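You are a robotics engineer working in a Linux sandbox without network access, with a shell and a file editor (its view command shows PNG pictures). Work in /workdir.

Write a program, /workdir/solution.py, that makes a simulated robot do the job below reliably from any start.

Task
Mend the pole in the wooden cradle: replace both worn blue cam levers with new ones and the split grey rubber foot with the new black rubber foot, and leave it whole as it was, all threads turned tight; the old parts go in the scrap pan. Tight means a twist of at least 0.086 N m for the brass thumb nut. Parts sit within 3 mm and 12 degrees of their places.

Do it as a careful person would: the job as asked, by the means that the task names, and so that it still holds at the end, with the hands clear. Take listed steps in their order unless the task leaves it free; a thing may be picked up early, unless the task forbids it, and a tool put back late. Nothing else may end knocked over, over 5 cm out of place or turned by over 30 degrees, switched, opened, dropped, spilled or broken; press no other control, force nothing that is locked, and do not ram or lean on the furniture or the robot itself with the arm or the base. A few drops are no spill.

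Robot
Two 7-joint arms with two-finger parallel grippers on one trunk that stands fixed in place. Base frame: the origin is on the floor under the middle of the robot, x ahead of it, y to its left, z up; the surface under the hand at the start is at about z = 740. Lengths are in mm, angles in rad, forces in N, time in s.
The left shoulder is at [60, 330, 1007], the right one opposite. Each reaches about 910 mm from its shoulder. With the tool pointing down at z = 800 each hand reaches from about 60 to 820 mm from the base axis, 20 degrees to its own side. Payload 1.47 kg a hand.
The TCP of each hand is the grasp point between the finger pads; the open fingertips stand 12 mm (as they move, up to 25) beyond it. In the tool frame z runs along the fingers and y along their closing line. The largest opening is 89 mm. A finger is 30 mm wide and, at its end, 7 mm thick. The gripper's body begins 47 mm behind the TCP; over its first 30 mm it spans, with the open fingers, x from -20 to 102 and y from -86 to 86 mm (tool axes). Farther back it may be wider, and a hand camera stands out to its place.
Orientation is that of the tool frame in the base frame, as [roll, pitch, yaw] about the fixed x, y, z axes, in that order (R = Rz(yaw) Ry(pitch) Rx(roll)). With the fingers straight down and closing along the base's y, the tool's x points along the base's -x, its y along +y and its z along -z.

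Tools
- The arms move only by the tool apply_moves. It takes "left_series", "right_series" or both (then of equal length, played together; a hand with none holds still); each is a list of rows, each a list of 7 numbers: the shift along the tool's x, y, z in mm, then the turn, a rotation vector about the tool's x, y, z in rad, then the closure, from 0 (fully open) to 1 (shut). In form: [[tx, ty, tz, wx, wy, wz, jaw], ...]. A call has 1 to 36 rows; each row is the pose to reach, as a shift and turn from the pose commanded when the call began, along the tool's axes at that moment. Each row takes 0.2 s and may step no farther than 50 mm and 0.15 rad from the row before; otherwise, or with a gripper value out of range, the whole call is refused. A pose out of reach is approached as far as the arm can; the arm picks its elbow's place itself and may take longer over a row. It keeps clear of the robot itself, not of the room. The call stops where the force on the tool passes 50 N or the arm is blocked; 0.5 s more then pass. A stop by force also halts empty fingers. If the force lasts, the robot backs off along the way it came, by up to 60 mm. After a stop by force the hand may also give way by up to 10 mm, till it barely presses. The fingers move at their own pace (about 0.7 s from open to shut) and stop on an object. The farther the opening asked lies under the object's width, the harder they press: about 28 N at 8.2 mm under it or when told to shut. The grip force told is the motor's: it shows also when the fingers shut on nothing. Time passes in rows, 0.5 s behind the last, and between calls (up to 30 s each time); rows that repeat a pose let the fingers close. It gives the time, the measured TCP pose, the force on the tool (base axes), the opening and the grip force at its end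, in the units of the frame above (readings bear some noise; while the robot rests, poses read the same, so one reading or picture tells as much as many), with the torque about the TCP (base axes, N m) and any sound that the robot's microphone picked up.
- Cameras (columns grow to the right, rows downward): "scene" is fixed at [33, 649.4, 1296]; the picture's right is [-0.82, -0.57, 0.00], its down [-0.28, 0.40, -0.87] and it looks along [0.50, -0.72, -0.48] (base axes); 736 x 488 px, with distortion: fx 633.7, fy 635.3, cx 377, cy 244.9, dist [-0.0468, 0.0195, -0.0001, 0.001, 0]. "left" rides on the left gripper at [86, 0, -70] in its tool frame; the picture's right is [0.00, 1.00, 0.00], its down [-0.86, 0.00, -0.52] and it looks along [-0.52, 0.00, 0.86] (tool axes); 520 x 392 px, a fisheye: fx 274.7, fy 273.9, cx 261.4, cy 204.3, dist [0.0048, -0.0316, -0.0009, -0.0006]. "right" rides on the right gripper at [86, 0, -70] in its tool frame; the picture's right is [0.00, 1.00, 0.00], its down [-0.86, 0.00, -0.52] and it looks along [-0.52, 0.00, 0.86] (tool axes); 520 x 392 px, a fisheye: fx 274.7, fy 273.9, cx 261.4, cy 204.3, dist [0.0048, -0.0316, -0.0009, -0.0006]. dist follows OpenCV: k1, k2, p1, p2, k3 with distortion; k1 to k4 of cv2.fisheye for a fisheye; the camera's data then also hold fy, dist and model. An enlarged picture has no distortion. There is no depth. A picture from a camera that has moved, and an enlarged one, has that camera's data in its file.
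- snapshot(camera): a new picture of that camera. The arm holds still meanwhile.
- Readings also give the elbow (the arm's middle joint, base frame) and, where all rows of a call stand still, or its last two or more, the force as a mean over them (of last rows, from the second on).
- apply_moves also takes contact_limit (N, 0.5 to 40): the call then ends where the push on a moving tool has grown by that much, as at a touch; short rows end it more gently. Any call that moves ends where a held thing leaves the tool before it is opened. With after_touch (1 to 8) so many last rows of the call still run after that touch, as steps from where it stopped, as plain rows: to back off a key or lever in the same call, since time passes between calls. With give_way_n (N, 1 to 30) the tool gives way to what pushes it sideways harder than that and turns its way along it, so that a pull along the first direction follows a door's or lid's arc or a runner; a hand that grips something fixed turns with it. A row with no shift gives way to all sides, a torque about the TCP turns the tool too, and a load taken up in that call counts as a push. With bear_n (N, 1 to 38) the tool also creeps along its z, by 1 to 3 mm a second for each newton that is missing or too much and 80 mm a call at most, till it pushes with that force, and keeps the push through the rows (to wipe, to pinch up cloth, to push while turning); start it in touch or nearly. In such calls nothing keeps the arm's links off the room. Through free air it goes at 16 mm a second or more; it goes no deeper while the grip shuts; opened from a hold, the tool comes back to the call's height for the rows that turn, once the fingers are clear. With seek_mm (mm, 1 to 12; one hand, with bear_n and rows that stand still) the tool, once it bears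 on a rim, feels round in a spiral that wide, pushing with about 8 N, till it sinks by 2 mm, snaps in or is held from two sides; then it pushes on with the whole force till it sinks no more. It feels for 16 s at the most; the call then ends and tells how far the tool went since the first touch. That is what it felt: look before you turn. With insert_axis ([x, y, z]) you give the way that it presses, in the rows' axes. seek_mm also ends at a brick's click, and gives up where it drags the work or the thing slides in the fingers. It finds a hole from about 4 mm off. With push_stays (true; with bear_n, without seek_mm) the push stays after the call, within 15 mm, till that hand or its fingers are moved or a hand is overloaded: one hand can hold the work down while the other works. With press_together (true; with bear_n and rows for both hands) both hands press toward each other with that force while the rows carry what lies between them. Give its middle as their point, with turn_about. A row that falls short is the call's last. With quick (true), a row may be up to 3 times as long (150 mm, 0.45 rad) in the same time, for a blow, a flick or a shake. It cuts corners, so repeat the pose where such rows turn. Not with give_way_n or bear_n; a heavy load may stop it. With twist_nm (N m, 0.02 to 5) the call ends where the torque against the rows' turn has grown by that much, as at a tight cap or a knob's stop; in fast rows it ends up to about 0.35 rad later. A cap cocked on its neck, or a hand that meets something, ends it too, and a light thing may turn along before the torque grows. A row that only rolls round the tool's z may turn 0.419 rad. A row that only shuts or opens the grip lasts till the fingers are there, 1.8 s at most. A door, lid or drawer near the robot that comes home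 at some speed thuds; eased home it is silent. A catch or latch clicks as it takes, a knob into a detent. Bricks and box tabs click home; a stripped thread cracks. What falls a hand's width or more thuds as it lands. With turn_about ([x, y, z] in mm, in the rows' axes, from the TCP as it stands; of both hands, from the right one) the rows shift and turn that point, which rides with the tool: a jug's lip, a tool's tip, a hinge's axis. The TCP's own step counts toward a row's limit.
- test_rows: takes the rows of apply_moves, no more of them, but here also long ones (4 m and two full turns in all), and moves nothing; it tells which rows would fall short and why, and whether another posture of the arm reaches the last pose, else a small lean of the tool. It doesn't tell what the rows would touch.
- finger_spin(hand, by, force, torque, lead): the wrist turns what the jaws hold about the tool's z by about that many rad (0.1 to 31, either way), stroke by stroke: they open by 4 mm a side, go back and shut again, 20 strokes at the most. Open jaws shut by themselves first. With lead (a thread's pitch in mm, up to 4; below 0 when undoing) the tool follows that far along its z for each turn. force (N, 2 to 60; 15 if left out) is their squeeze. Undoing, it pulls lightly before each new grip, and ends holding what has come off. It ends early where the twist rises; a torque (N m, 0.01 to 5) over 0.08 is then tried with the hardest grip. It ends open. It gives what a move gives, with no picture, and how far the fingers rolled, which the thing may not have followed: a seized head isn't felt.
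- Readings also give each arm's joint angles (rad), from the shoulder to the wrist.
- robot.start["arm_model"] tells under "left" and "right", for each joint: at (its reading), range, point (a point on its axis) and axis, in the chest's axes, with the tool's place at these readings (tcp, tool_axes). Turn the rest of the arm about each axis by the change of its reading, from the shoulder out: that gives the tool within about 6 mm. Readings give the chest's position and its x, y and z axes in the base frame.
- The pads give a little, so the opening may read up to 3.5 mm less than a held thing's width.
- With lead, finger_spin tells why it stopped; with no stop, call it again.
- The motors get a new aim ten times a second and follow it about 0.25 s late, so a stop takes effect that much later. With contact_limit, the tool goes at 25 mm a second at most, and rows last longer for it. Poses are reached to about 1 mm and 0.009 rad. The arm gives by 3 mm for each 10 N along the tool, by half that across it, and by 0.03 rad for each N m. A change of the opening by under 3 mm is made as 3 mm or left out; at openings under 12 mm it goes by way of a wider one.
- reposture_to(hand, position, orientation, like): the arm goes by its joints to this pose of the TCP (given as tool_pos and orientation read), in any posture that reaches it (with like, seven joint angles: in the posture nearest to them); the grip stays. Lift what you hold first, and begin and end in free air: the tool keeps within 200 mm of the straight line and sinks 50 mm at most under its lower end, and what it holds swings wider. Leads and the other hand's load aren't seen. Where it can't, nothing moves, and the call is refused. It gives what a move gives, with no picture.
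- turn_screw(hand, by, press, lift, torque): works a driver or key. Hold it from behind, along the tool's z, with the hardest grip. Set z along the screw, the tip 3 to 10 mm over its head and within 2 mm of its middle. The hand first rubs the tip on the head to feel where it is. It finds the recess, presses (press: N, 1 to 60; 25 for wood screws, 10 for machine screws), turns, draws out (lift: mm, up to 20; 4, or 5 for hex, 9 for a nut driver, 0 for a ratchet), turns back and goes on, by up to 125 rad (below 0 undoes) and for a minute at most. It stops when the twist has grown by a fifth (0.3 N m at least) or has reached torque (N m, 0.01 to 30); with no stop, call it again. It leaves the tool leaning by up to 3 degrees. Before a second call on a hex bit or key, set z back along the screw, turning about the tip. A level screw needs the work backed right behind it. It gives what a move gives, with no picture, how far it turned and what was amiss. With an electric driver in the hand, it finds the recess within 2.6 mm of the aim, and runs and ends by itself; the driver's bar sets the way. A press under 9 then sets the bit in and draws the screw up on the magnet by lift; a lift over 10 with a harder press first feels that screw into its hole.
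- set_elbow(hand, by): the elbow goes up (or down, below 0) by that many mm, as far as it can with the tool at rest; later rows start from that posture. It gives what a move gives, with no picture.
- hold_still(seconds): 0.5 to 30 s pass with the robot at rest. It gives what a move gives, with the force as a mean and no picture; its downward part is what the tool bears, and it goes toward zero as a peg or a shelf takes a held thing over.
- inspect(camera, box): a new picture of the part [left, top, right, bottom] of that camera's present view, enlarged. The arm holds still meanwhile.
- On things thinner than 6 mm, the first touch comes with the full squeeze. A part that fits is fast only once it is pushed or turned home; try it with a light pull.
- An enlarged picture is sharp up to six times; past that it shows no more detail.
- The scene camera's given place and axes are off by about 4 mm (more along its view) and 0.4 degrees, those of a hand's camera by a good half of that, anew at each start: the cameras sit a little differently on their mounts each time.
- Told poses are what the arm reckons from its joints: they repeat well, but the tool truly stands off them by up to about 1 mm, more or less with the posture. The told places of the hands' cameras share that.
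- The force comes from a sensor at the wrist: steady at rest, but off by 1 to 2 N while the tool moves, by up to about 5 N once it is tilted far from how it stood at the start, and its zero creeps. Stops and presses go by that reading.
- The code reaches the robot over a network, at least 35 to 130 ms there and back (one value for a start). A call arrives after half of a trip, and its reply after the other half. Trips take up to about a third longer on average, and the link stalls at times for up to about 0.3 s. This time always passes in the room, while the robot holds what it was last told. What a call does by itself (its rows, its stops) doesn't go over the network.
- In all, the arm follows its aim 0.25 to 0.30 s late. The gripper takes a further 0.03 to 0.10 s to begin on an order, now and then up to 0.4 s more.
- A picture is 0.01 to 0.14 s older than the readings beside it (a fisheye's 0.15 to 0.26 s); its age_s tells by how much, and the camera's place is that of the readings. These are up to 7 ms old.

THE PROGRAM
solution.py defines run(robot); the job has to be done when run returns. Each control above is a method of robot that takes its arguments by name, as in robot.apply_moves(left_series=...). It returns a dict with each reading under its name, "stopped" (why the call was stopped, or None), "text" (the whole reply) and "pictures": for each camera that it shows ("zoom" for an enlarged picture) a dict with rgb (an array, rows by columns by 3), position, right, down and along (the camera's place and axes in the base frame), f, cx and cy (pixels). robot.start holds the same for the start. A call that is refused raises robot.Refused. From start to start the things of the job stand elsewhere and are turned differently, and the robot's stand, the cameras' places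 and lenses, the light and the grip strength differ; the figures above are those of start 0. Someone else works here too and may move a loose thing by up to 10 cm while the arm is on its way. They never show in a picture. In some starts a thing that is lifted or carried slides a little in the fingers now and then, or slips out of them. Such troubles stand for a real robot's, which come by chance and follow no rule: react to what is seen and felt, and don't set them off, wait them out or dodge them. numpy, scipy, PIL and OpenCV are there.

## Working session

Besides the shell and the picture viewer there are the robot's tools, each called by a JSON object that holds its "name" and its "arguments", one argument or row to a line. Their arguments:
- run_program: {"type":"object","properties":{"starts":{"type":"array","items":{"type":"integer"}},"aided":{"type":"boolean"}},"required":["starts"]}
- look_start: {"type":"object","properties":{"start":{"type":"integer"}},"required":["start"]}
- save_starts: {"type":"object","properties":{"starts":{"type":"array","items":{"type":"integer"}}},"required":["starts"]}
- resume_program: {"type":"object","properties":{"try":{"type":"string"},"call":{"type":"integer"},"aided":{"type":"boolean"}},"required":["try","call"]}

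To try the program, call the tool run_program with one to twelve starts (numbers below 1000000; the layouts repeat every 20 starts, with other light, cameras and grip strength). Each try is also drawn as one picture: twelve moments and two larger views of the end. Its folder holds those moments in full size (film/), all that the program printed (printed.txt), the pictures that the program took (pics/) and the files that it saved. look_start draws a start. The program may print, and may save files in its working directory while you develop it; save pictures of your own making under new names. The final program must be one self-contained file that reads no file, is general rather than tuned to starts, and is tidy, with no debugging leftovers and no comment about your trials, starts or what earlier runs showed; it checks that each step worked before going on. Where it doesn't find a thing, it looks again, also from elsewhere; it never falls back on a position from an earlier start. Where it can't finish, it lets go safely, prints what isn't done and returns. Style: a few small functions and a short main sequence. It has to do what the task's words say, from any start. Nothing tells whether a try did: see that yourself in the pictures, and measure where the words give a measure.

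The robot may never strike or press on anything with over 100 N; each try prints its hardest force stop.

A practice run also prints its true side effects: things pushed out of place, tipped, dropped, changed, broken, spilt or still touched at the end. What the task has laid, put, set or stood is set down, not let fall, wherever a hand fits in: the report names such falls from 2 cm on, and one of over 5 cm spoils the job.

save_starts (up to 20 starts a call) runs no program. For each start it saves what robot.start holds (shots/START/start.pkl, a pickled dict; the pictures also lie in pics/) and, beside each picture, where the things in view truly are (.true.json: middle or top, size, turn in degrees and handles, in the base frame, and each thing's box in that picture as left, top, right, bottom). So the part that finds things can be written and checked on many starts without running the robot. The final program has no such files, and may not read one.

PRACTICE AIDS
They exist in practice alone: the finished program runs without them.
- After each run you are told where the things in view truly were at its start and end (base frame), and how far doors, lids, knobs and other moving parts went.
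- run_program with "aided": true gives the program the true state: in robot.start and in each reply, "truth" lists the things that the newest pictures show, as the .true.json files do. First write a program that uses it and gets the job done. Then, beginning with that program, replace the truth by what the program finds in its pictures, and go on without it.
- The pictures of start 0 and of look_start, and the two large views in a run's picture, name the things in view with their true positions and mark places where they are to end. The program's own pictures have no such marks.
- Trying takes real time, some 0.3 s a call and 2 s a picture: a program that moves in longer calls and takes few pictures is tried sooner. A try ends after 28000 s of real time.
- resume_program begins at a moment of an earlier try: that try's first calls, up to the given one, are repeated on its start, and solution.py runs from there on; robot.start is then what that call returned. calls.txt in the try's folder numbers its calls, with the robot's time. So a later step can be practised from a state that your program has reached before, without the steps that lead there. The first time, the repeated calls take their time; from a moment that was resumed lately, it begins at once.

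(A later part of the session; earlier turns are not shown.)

View /workdir/runs/025_start57/film.png

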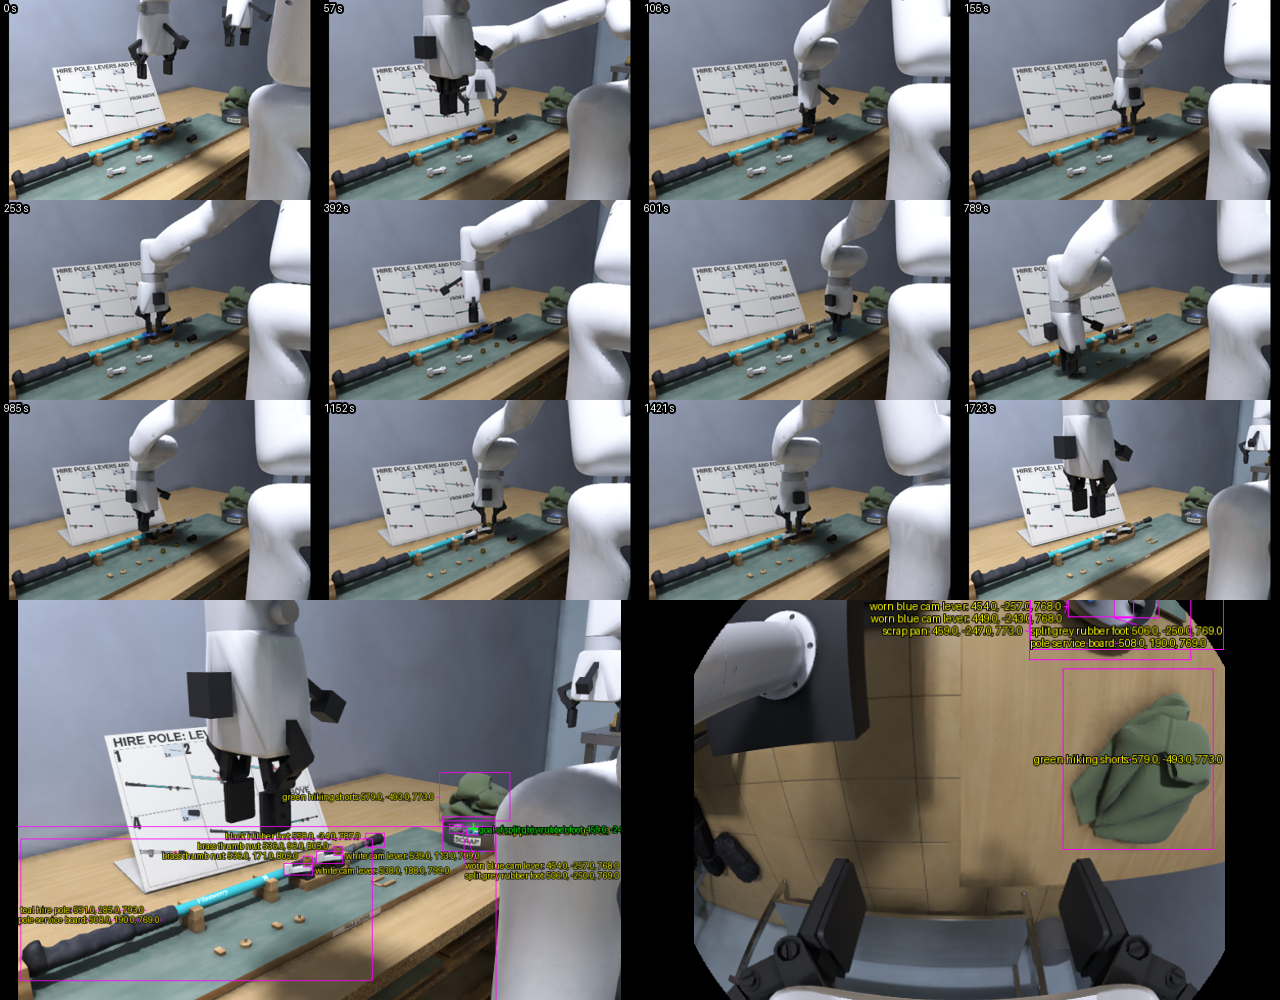

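```bash
cd /workdir && cat mk.sh && wc -l src/*.py && cat src/a_core.py src/b_vision.py
```

```text
cd /workdir/src && cat a_core.py b_vision.py c_arm.py d_job.py z_debug.py $1 > ../solution.py && python3 -c "import ast;ast.parse(open('../solution.py').read())"
  137 src/a_core.py
  218 src/b_vision.py
  180 src/c_arm.py
  628 src/d_job.py
   41 src/t_back.py
   42 src/t_collect.py
   25 src/t_drop.py
   53 src/t_rec.py
   33 src/t_twist.py
   32 src/z_debug.py
 1389 total
"""Mend the hire pole: two new cam levers and a new rubber foot, the old parts into the scrap pan.

Lengths are in mm, angles in rad, forces in N. The hand cameras find everything. They are first
calibrated on the two brass nuts, since a stud leaves only about 1 mm of play.
"""
from contextlib import contextmanager, suppress
from itertools import combinations
from typing import NamedTuple

import cv2
import numpy as np
from scipy.optimize import least_squares
from scipy.spatial.transform import Rotation

UP = np.array([0.0, 0.0, 1.0])

# The robot.
JAWS = 89.0                 # largest opening
FINGERTIP = 25.2            # fingertips beyond the TCP when shut; 13 less when open
CAMERA = (86.0, 70.0)       # a hand camera, beside and above the TCP
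REACH = 690.0               # from the shoulder, seen from above, with the tool pointing down
POSTURE = [0.4, -0.75, -0.2, 2.55, -0.15, 1.3, -1.3]
TABLE = 740.0

# The pole. Places count from the top of the tight nut nearest the foot: across, toward the handle, up.
STUD_SPACING = 75.0
BOARD, LOOSE, ON_POLE, LUG, STUD_TOP = -56.0, -48.0, -32.0, -21.0, -1.8
TUBE_GRIP, FOOT_GRIP, FOOT_SEAT = (22.0, 210.0, -24.0), (22.0, -135.0, -24.0), (22.0, -129.0, -24.0)
SPARE_LEVERS, SPARE_FOOT = [(-78.0, 183.0, LOOSE), (-78.0, 283.0, LOOSE)], (-78.0, -35.0, LOOSE)   # first places to look
PAN_SIDE, PAN_RADIUS, PAN_DEPTH = (-60.0, -285.0, -20.0), 63.0, 34.0
CRADLE = np.array([(-15.0, -140.0), (55.0, 450.0)])    # the corners of what pole and cradle cover
LEVER_SHUT = -0.105                      # a fitted lever's turn against the pole
NUT_RING, LEVER_RING, STUD_RING, COUNTERSINK = (2.73, 7.5), (2.9, 7.7), (1.5,), 3.9     # radii
PITCH, THREAD = 0.8, 5.0
TIGHT = 0.086                            # N m
STROKE = (0.3, 2.8)                      # the left hand's yaws between which it turns a nut


class Trouble(Exception):
    """A step did not work and cannot be put right."""


class Lost(Trouble):
    """A part is nowhere to be seen."""


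class Slipped(Trouble):
    """The carried part has left the fingers."""


def tries(complaint, count=6):
    """Count the tries of a step, and give up after the last."""
    yield from range(count)
    raise Trouble(complaint)


# ---------------------------------------------------------------- geometry

def turn(axis, angle):
    return Rotation.from_euler(axis, angle).as_matrix()


def tool_axes(yaw, lean=0.0):
    """Fingers down, turned by yaw about the vertical and leaned about their closing line."""
    return turn('z', yaw) @ np.diag([-1.0, 1.0, -1.0]) @ turn('y', lean)


def wrap(angle):
    return (angle + np.pi) % (2 * np.pi) - np.pi


def bearing(direction):
    return float(np.arctan2(direction[1], direction[0]))


def at_height(point, z):
    return np.array([point[0], point[1], z], float)


def apart(a, b):
    """The distance between two points, seen from above."""
    return float(np.hypot(a[0] - b[0], a[1] - b[1]))


class Pole:
    """The pole's frame, from the tops of its two nuts."""

    def __init__(self, nuts):
        self.origin, self.heading = nuts[0], bearing(nuts[1] - nuts[0])
        self.axes = turn('z', self.heading - np.pi / 2)

    def at(self, across, along, up):
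        return self.origin + self.axes @ [across, along, up]

    def local(self, points):
        return (points - self.origin) @ self.axes

    def stud(self, index, up=0.0):
        return self.at(0, index * STUD_SPACING, up)


class View:
    """A picture of a hand camera. mount corrects the camera's told place: a shift and a turn, in tool axes."""

    def __init__(self, picture, tool, mount):
        self.picture, self.tool = picture, tool
        self.eye = np.array(picture['position'], float) + tool @ mount[:3]
        self.axes = (tool @ Rotation.from_rotvec(mount[3:]).as_matrix() @ tool.T
                     @ np.column_stack([picture['right'], picture['down'], picture['along']]))

    def pixels(self, points):
        pic = self.picture
        local = (np.atleast_2d(points) - self.eye) @ self.axes
        xy = local[:, :2] / np.maximum(local[:, 2:], 1e-3)
        if pic.get('model') == 'fisheye':
            radius = np.linalg.norm(xy, axis=1, keepdims=True) + 1e-12
            angle = np.minimum(np.arctan(radius), 1.3)
            xy = xy / radius * angle * np.polyval([*pic['dist'][::-1], 1], angle ** 2)
        return xy * [pic['f'], pic.get('fy', pic['f'])] + [pic['cx'], pic['cy']]

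    def sample(self, points):
        """The colours at a grid of points, and which of them the picture shows."""
        uv = self.pixels(points.reshape(-1, 3)).reshape(*points.shape[:2], 2).astype(np.float32)
        rgb = np.asarray(self.picture['rgb'], np.float32)
        seen = (uv >= 0).all(2) & (uv <= [rgb.shape[1] - 1, rgb.shape[0] - 1]).all(2)
        return cv2.remap(rgb, uv[..., 0], uv[..., 1], cv2.INTER_LINEAR, borderMode=cv2.BORDER_REPLICATE), seen

    def slide(self, points, z):
        """The points at height z on the lines of sight through these points."""
        return self.eye + (points - self.eye) * (z - self.eye[2]) / (points[..., 2:] - self.eye[2])


def crossing(sightings):
    """Where the lines of sight through (view, point) pairs meet."""
    rays = [(point - view.eye) / np.linalg.norm(point - view.eye) for view, point in sightings]
    across = [np.eye(3) - np.outer(ray, ray) for ray in rays]
    return np.linalg.solve(sum(across), sum(a @ view.eye for a, (view, _) in zip(across, sightings)))


# ---------------------------------------------------------------- finding things in pictures

def slopes(image):
    """The image's gradient, as complex numbers."""
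    down, right = np.gradient(image, axis=(0, 1))
    return right + 1j * down


def sweep(image, kernel):
    return cv2.filter2D(image.astype(np.float32), -1, kernel.astype(np.float32), borderType=cv2.BORDER_REPLICATE)


class Plan:
    """A view seen from above: a level square, half mm to each side of middle, at grain mm a pixel."""

    def __init__(self, view, middle, half, grain):
        ticks = np.arange(-round(half / grain), round(half / grain) + 1) * grain
        self.grain = grain
        self.points = middle + np.dstack([*np.meshgrid(ticks, ticks), np.zeros((len(ticks),) * 2)])
        self.distance = np.linalg.norm(self.points - middle, axis=2)
        rgb, self.seen = view.sample(self.points)
        self.level = np.log(cv2.GaussianBlur(rgb, (0, 0), 1.0) + 12)
        slope = slopes(self.level)
        self.edges = (slope ** 2).sum(2) / ((np.abs(slope) ** 2).sum(2) + 0.035 ** 2) * self.seen

    def blue(self):
        red, green, blue = self.level.transpose(2, 0, 1)
        return (blue - red > 0.5) & (blue - green > 0.25) & self.seen

    def edge_scores(self, normals):
        """For each pixel, how much of a line pattern about it lies on edges. normals weigh and orient the lines."""
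        pattern = np.abs(normals) * np.exp(2j * np.angle(normals)) / np.abs(normals).sum()
        return sweep(self.edges.real, pattern.real) + sweep(self.edges.imag, pattern.imag)

    def ring_scores(self, radii):
        ticks = np.arange(-int(max(radii) / self.grain) - 2, int(max(radii) / self.grain) + 3)
        offset = ticks + 1j * ticks[:, None]
        weight = sum(np.maximum(0, 1 - np.abs(np.abs(offset) - r / self.grain)) / r for r in radii)
        return self.edge_scores(weight * np.exp(1j * np.angle(offset)))

    def peaks(self, scores, count=1, spacing=1.0):
        """The best places as (score, point), at least spacing apart."""
        scores, found = scores.astype(np.float32), []
        for _ in range(count):
            row, column = np.unravel_index(scores.argmax(), scores.shape)
            found.append((float(scores[row, column]), self.points[row, column]))
            cv2.circle(scores, (int(column), int(row)), int(spacing / self.grain), -1.0, -1)
        return found


def fit_circle(view, middle, radius):
    """Fit a level circle to the edges near a guess. Gives its middle and the share of it that was seen."""
    angles = np.linspace(0, 2 * np.pi, 90, endpoint=False)
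    rays = np.column_stack([np.cos(angles), np.sin(angles), np.zeros(90)])
    model = rays + UP
    for width in (0.6, 0.35):
        ticks = radius + np.linspace(-width, width, 41)
        rgb, seen = view.sample(middle + rays[:, None] * ticks[:, None])
        steep = np.linalg.norm(np.gradient(cv2.GaussianBlur(np.sqrt(rgb + 12), (9, 1), 0), axis=1), axis=2)
        crest = np.maximum(steep - 0.7 * steep.max(1, keepdims=True), 1e-9)
        edge = crest @ ticks / crest.sum(1)
        good = seen.all(1) & (np.abs(steep.argmax(1) - 20) < 18)
        if good.sum() < 20:
            return middle, 0.0
        fit = least_squares(lambda p: (model @ p - edge)[good], [0, 0, radius], loss='cauchy', f_scale=0.04).x
        middle, radius = middle + at_height(fit, 0), fit[2]
    return middle, float(np.mean(good & (np.abs(model @ fit - edge) < 0.1)))


def find_ring(view, guess, radii, within):
    """The middle of a level ring near guess, at the height of guess, or None."""
    plan = Plan(view, guess, within + max(radii) + 1, min(0.2, min(radii) / 12))
    score, middle = plan.peaks(plan.ring_scores(radii) - (plan.distance > within))[0]
    middle, share = fit_circle(view, middle, radii[0])
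    log('ring', radii[0], 'score', score, 'share', share, 'off', middle - guess)
    return middle if score > 0.4 and share > 0.5 else None


def locate_ring(views, guess, radii, within=10):
    """The middle of a level ring on which three views from different sides agree, or else two; or None."""
    sightings = [(view, find_ring(view, guess, radii, within)) for view in views]
    sightings = [sighting for sighting in sightings if sighting[1] is not None]
    for count in (3, 2):
        meetings = [(max(apart(view.slide(ring, crossing(group)[2]), crossing(group)) for view, ring in group), crossing(group))
                    for group in combinations(sightings, count)]
        miss, middle = min(meetings, key=lambda meeting: meeting[0], default=(np.inf, None))
        log('meeting', count, miss, middle)
        if miss < 1.0:
            return middle
    return None


def is_countersunk(views, middle):
    """True if the hole with this middle shows the countersink that a nut has on its underside."""
    plans = [Plan(view, middle, 6, 0.15) for view in views]
    return np.mean([plan.ring_scores([COUNTERSINK])[plan.distance < 0.7].max() for plan in plans]) > 0.45


def prism(corners, low, high):
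    return np.array([(x, y, z) for x, y in corners for z in (low, high)], float)


def lathe(*sections):
    """A body turned about its z axis, from its (z, radius) sections."""
    angles = np.linspace(0, 2 * np.pi, 32, endpoint=False)
    return np.array([(r * np.cos(a), r * np.sin(a), z) for z, r in sections for a in angles])


CIRCLE = np.linspace(0, 2 * np.pi, 48, endpoint=False)
HALF_CIRCLE, ANY_YAW = CIRCLE[12:36], CIRCLE[24:25]


class Rest(NamedTuple):
    """A way in which a part can lie and is then gripped, in the frame of the gripping hand's yaw."""
    tilt: np.ndarray
    grip: tuple                 # from the part's origin to between the fingertips, to fit it or to tip it upright
    width: float
    yaws: np.ndarray = CIRCLE   # those that look different


class Hole(NamedTuple):
    top: np.ndarray             # from the part's origin
    radii: tuple


class Grip(NamedTuple):
    point: np.ndarray           # between the fingertips
    yaw: float
    width: float


class Fit(NamedTuple):
    score: float
    origin: np.ndarray
    yaw: float
    rest: Rest

    def at(self, point):
        return self.origin + turn('z', self.yaw) @ self.rest.tilt @ point

    def proper_grip(self):
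        return Grip(self.origin + turn('z', self.yaw) @ self.rest.grip, self.yaw, self.rest.width)

    def makeshift_grips(self, kind):
        """Grips along and across it, from end to end, for where something is in the way of the proper one."""
        for yaw in (self.yaw, self.yaw + np.pi / 2):
            body = np.vstack(kind.pieces) @ self.rest.tilt.T @ turn('z', yaw - self.yaw)
            for x in np.linspace(body[:, 0].min() - 3, body[:, 0].max() + 3, 4):
                held = body[np.abs(body[:, 0] - x) < 15, 1]
                point = [x, held.min() + np.ptp(held) / 2, body[:, 2].min() + 2.5]
                yield Grip(self.origin + turn('z', yaw) @ point, yaw, np.ptp(held))


class Kind:
    """A kind of part: its convex pieces, its rests (the one for fitting first) and a tint that sets it off."""

    def __init__(self, name, pieces, rests, tint, hole=None):
        self.name, self.pieces, self.rests, self.tint, self.hole = name, pieces, rests, tint, hole
        self.radius = np.linalg.norm(np.vstack(pieces), axis=1).max()

    def silhouette(self, view, origin, axes, grain):
        """As it shows in a plan about its origin."""
        flats = [(view.slide(origin + piece @ axes.T, origin[2]) - origin)[:, :2] / grain for piece in self.pieces]
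        half = int(np.abs(np.vstack(flats)).max() + 6 / grain)
        mask = np.zeros((8 * half + 4,) * 2, np.uint8)
        for flat in flats:
            cv2.fillConvexPoly(mask, cv2.convexHull(np.int32(4 * (flat + half) + 2)), 255)
        mask = cv2.resize(mask, None, fx=0.25, fy=0.25, interpolation=cv2.INTER_AREA)
        return cv2.GaussianBlur(mask.astype(np.float32) / 255, (0, 0), 0.7)

    def fits(self, view, guess, lies, within, grain, count=1):
        """For each lie its best fits near guess, scored by the edges on its outline and the tint inside it."""
        plan = Plan(view, guess, within + self.radius + 12, grain)
        tint, found = self.tint(*plan.level.transpose(2, 0, 1)), []
        for yaw, rest in lies:
            inside = self.silhouette(view, guess, turn('z', yaw) @ rest.tilt, grain)
            around = cv2.GaussianBlur(inside, (0, 0), 2.5 / grain) * (inside < 0.05)
            contrast = sweep(tint, inside / inside.sum() - around / around.sum())
            scores = plan.edge_scores(slopes(inside)) * np.tanh(contrast.clip(0)) - (plan.distance > within)
            found += [Fit(score, point, yaw, rest) for score, point in plan.peaks(scores, count, self.radius)]
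        return found

    def locate(self, views, guess, rest, within):
        """Its best fit in this rest near guess, from views from different sides: first roughly, then finely."""
        fit = Fit(0.0, guess, 0.0, rest)
        for reach, grain in ((within, 1.0), (6, 0.8), (3, 0.4)):
            lies = [(yaw, rest) for yaw in (rest.yaws if reach > 3 else fit.yaw + np.linspace(-0.09, 0.09, 7))]
            best = max(zip(*(self.fits(view, fit.origin, lies, reach, grain) for view in views)),
                       key=lambda fits: sum(one.score for one in fits))
            clear = [(view, one.origin) for view, one in zip(views, best) if one.score >= 0.6 * np.median([one.score for one in best])]
            origin = crossing(clear) if len(clear) > 1 else guess
            fit = best[0]._replace(score=np.mean([one.score for one in best]), origin=origin)
            if fit.score < 0.2 or abs(origin[2] - guess[2]) > 50:
                return fit._replace(score=0.0, origin=guess)
        return fit


LEVER = [piece - [0, 18, 0] for piece in (lathe((-4.5, 7.8), (4.5, 7.8)),
                                          prism([(-4.9, 5.8), (4.1, 6.8), (6.9, 30), (2.1, 30)], -4, 4),
                                          prism([(1.8, 29.9), (7, 29.9), (7, 44.2), (1.8, 44.2)], -4.5, 13.5))]
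LEVER_RESTS = [Rest(turn('z', -np.pi / 2), (19, -4.35, 6.1), 5.5),                  # upright,
               Rest(turn('x', -0.215) @ turn('y', -np.pi / 2), (-9, 0, -3.2), 52),  # on either side,
               Rest(turn('z', np.pi) @ turn('y', np.pi / 2), (-9, 0, -7), 52),
               Rest(turn('x', 0.234) @ turn('y', np.pi), (-9, 0, -9.4), 52)]        # on its back
DROOPING = Rest(turn('z', -np.pi / 2) @ turn('x', -0.19), (21.2, -4.35, 5.2), 5.5)  # on a stud without a nut
LEVER_HOLE = Hole(np.array([0, -18, 4.5]), LEVER_RING)
FOOT = [lathe((18, 9.1), (-7, 10.7)), lathe((-7, 10.7), (-12, 11.9), (-15, 11.8), (-18, 9.6))]
FOOT_RESTS = [Rest(turn('y', -np.pi / 2), (5, 0, -5.5), 19), Rest(np.eye(3), (-9, 0, -12), 19, ANY_YAW)]
NUT_RESTS = [Rest(np.eye(3), (0, 0, -1.7), 15.5, ANY_YAW), Rest(turn('y', -np.pi / 2), (-9, 0, -6.7), 15.5, HALF_CIRCLE)]
UPSIDE_DOWN = Rest(np.eye(3), (-9, 0, -3.5), 15.5, ANY_YAW)

NUT = Kind('nut', [lathe((-6, 7.7), (6, 7.7))], NUT_RESTS, lambda r, g, b: 5 * (g - b), Hole(6 * UP, NUT_RING))
OLD_LEVER = Kind('old lever', LEVER, LEVER_RESTS, lambda r, g, b: 6 * (b - np.maximum(r, g)), LEVER_HOLE)
NEW_LEVER = Kind('new lever', LEVER, LEVER_RESTS, lambda r, g, b: 4 * np.minimum(r, b), LEVER_HOLE)
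OLD_FOOT = Kind('old foot', FOOT, FOOT_RESTS, lambda r, g, b: 8 * np.minimum(r, b))
NEW_FOOT = Kind('new foot', FOOT, FOOT_RESTS, lambda r, g, b: 9 * np.minimum(r, b) - 9.8 * g)
```

```bash
cd /workdir && cat src/c_arm.py
```

```text
# ---------------------------------------------------------------- arms

class Arm:
    """One arm with its camera. Rows count from the pose last commanded, so that pose (the aim) is tracked."""

    def __init__(self, robot, side):
        self.robot, self.side, self.reply = robot, side, robot.start
        self.sign = 1 if side == 'left' else -1
        self.shoulder = np.array(robot.start['arm_model'][side]['point'][0]) + robot.start['chest position']
        self.home = self.shoulder + [240, 120 * self.sign, 0]
        self.lens, self.lens_pose, self.mount = robot.start['pictures'][side], (self.pos, self.axes), np.zeros(6)
        self.other, self.pole = None, None      # the other arm, and the pole's frame as this arm's camera sees it
        self.safe = TABLE + 140                 # the height at which the hand clears the work
        self.opening, self.ungripped, self.load, self.tare = JAWS, JAWS, None, self.read('ft_force')
        self.aim_from_readings()

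    def read(self, name):
        return np.array(self.reply[f'{self.side}_{name}'], float)

    @property
    def pos(self):
        return self.read('tool_pos')

    @property
    def axes(self):
        return Rotation.from_euler('xyz', self.read('orientation')).as_matrix()

    @property
    def force(self):
        return self.read('ft_force') - self.tare

    def aim_from_readings(self):
        wrist = self.sign * (self.read('joint angles')[6] + 2.6)
        self.aim, self.aim_axes = self.pos, self.axes
        self.yaw, lean = wrist + wrap(bearing(self.axes[:, 1]) - np.pi / 2 - wrist), np.arcsin(self.axes[2, 0])
        self.lean = lean if abs(lean) > 0.04 else 0.0

    def wrist_yaw(self, yaw):
        """The same direction as yaw, within the wrist's range."""
        return 2.6 * self.sign + wrap(yaw - 2.6 * self.sign)

    def turns_to(self, yaw):
        return abs(wrap(yaw - 2.6 * self.sign)) < 2.4

    def reaches(self, points, margin=0.0):
        return np.linalg.norm((points - self.shoulder)[..., :2], axis=-1) < REACH - margin

    def within_reach(self, point):
        """The point itself, or the nearest one that the hand reaches."""
        return point + max(0.0, 1 - REACH / apart(point, self.shoulder)) * at_height(self.shoulder - point, 0)

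    def follow(self, poses, **limits):
        """Play poses (position, yaw, lean, opening), a row each. True if a limit ended the call early."""
        rows = [[*(self.aim_axes.T @ (pos - self.aim)),
                 *Rotation.from_matrix(self.aim_axes.T @ tool_axes(yaw, lean)).as_rotvec(), 1 - opening / JAWS]
                for pos, yaw, lean, opening in poses]
        self.reply = self.other.reply = self.robot.apply_moves(**{self.side + '_series': np.array(rows).tolist()}, **limits)
        log_move(self, poses, limits)
        start, (self.aim, self.yaw, self.lean, self.opening) = self.aim, poses[-1]
        way, self.aim_axes, stopped = self.aim - start, tool_axes(self.yaw, self.lean), bool(self.reply['stopped'])
        if stopped and 'contact_limit' in limits and way @ way > 0.01:
            self.aim = start + way * ((self.pos - start) @ way) / (way @ way)
        elif stopped or 'out of reach' in self.reply['text']:
            self.aim_from_readings()
        if self.load and self.read('opening') < self.load.width / 2:
            log('EVENT SLIPPED', self.load.kind.name, self.pole.local(self.pos))
            self.load.place, self.load, self.opening = self.pos, None, 26
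            raise Slipped('a part slipped out of the fingers')
        return stopped

    def move(self, pos=None, yaw=None, lean=None, opening=None, step=35.0, twist=0.14, rest=0, **limits):
        """Go straight to a pose, by step and twist a row, and rest there for some rows."""
        start = np.r_[self.aim, self.yaw, self.lean]
        end = np.r_[self.aim if pos is None else pos, self.yaw if yaw is None else yaw,
                    self.lean if lean is None else lean]
        opening, way = self.opening if opening is None else opening, end - start
        count = int(np.ceil(max(np.linalg.norm(way[:3]) / step, np.linalg.norm(way[3:]) / twist, 1)))
        poses = [(q[:3], q[3], q[4], opening) for q in [*np.linspace(start, end, count + 1)[1:], *[end] * rest]]
        per_call = 36 if np.linalg.norm(way[3:]) < 3 else int(2.9 / twist)
        return any(self.follow(poses[i:i + per_call], **limits) for i in range(0, len(poses), per_call))

    def trim(self):
        """At rest in free air the arm stands at its aim and bears no force: correct the drift of both."""
        drift = Rotation.from_matrix(self.axes @ self.aim_axes.T).as_rotvec()
        self.aim_axes = Rotation.from_rotvec(0.1 * drift).as_matrix() @ self.aim_axes
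        self.aim, self.tare = self.aim + 0.25 * (self.pos - self.aim), self.read('ft_force')

    def rise(self):
        for _ in tries(f'the {self.side} hand does not get clear of the work', 4):
            if self.aim[2] > self.safe - 2:
                return
            self.move(at_height(self.aim, self.safe), step=20)

    def travel(self, point, yaw=None, opening=None):
        """Go over the work to above point (or to point, if it is higher). The other hand, if free, makes way."""
        point, yaw = at_height(point, max(point[2], self.safe)), self.yaw if yaw is None else self.wrist_yaw(yaw)
        if apart(point, self.home) > 10 and self.other.opening > 0:
            self.other.park()
        if not self.reaches(point, -20):
            raise Trouble(f'the {self.side} hand cannot reach {point.round()}')
        for attempt in tries(f'the {self.side} arm was stopped on its way', 3):
            self.rise()
            self.move(point, yaw, 0.0, opening, rest=2)
            if np.linalg.norm(self.aim - point) < 2 and (attempt or abs(self.read('joint angles')[0]) < 2.8):
                return self.trim()
            log('EVENT unwind', self.side, self.pos - point, self.read('joint angles'))
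            self.move(at_height(self.aim, max(self.aim[2], self.safe + 90)))
            self.reposture(self.aim, self.yaw)

    def reposture(self, point, yaw):
        """Go to a pose in free air in the plain posture, from which the joints wind away as the arm goes about."""
        self.aim, self.yaw, self.lean, self.aim_axes = point, yaw, 0.0, tool_axes(yaw)
        self.reply = self.robot.reposture_to(hand=self.side, position=point.tolist(), like=POSTURE,
                                             orientation=Rotation.from_matrix(self.aim_axes).as_euler('xyz').tolist())

    def park(self):
        if apart(self.aim, self.home) > 10:
            self.travel(self.home, self.sign * np.pi / 2)
            self.reposture(self.home, self.sign * np.pi / 2)

    def lower(self, z, near=12.0, force=3.0):
        """Feel down to the height z, slowly over the last near mm. True if something was touched on the way."""
        if self.aim[2] > z + near + 1:
            if self.move(at_height(self.aim, z + near), step=4.5, rest=1, contact_limit=4.0):
                return True
            self.trim()
        return self.move(at_height(self.aim, z), step=1.5, contact_limit=force)

    def nudge(self, direction, step):
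        """A small step that gives way to forces across it. Gives the force against direction, read at rest."""
        across = self.force - (self.force @ direction) * direction
        self.move(self.aim + step * direction + 0.3 * across * (np.linalg.norm(across) > 1.0), rest=1)
        return -self.force @ direction

    def creep(self, direction, way, force):
        """Go that way in small steps. True if the force against them passed force first, and giving way did not help."""
        return any(all(self.nudge(direction, step) > force for step in (0.8, 0, 0)) for _ in range(int(np.ceil(way / 0.8))))

    def grip(self):
        self.tare, self.ungripped = self.read('ft_force'), self.opening
        self.move(opening=0.0, rest=1)
        return float(self.read('opening'))

    def carry(self, part, origin):
        """Note that the fingers hold this part, whose origin is there."""
        self.load, part.width, part.held = part, self.read('opening'), self.axes.T @ (origin - self.pos)

    def release(self):
        self.load = None
        self.move(opening=self.ungripped, rest=1)

    def face(self, point, yaw, above=0.0, opening=None):
        """Bring the camera to where it looks steeply down on point, clear of the fingers."""
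        z = max(self.safe, point[2] + above)
        aside = CAMERA[0] - 0.27 * (z + CAMERA[1] - point[2])
        self.travel(self.within_reach(at_height(point, z) - aside * tool_axes(yaw)[:, 0]), yaw, opening)

    def snapshot(self):
        return View(self.robot.snapshot(camera=self.side)['pictures'][self.side], self.axes, self.mount)

    def close_up(self, point, half):
        """An enlarged picture of what lies within half of point."""
        then_pos, then_axes = self.lens_pose
        view = View(self.lens, then_axes, self.mount)
        point = then_pos + then_axes @ self.axes.T @ (point - self.pos)
        size = np.array(self.lens['rgb'].shape[1::-1])
        span = np.clip(self.lens['f'] * half / np.linalg.norm(point - view.eye), 40, size[1] / 2 - 1)
        middle = np.clip(view.pixels(point)[0], span, size - span)
        reply = self.robot.inspect(camera=self.side, box=[int(v) for v in (*(middle - span), *(middle + span))])
        return View(reply['pictures']['zoom'], self.axes, self.mount)

    def look_round(self, point, half):
        """Enlarged pictures of a place under the hand from three sides, as the hand turns."""
        views = []
        for yaw in (0.4, 2.2, 4.0) if abs(self.yaw) < 2.2 else (4.0, 2.2, 0.4):
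            self.move(yaw=self.sign * yaw, twist=0.4, rest=2)
            views.append(self.close_up(point, half))
        return views
```

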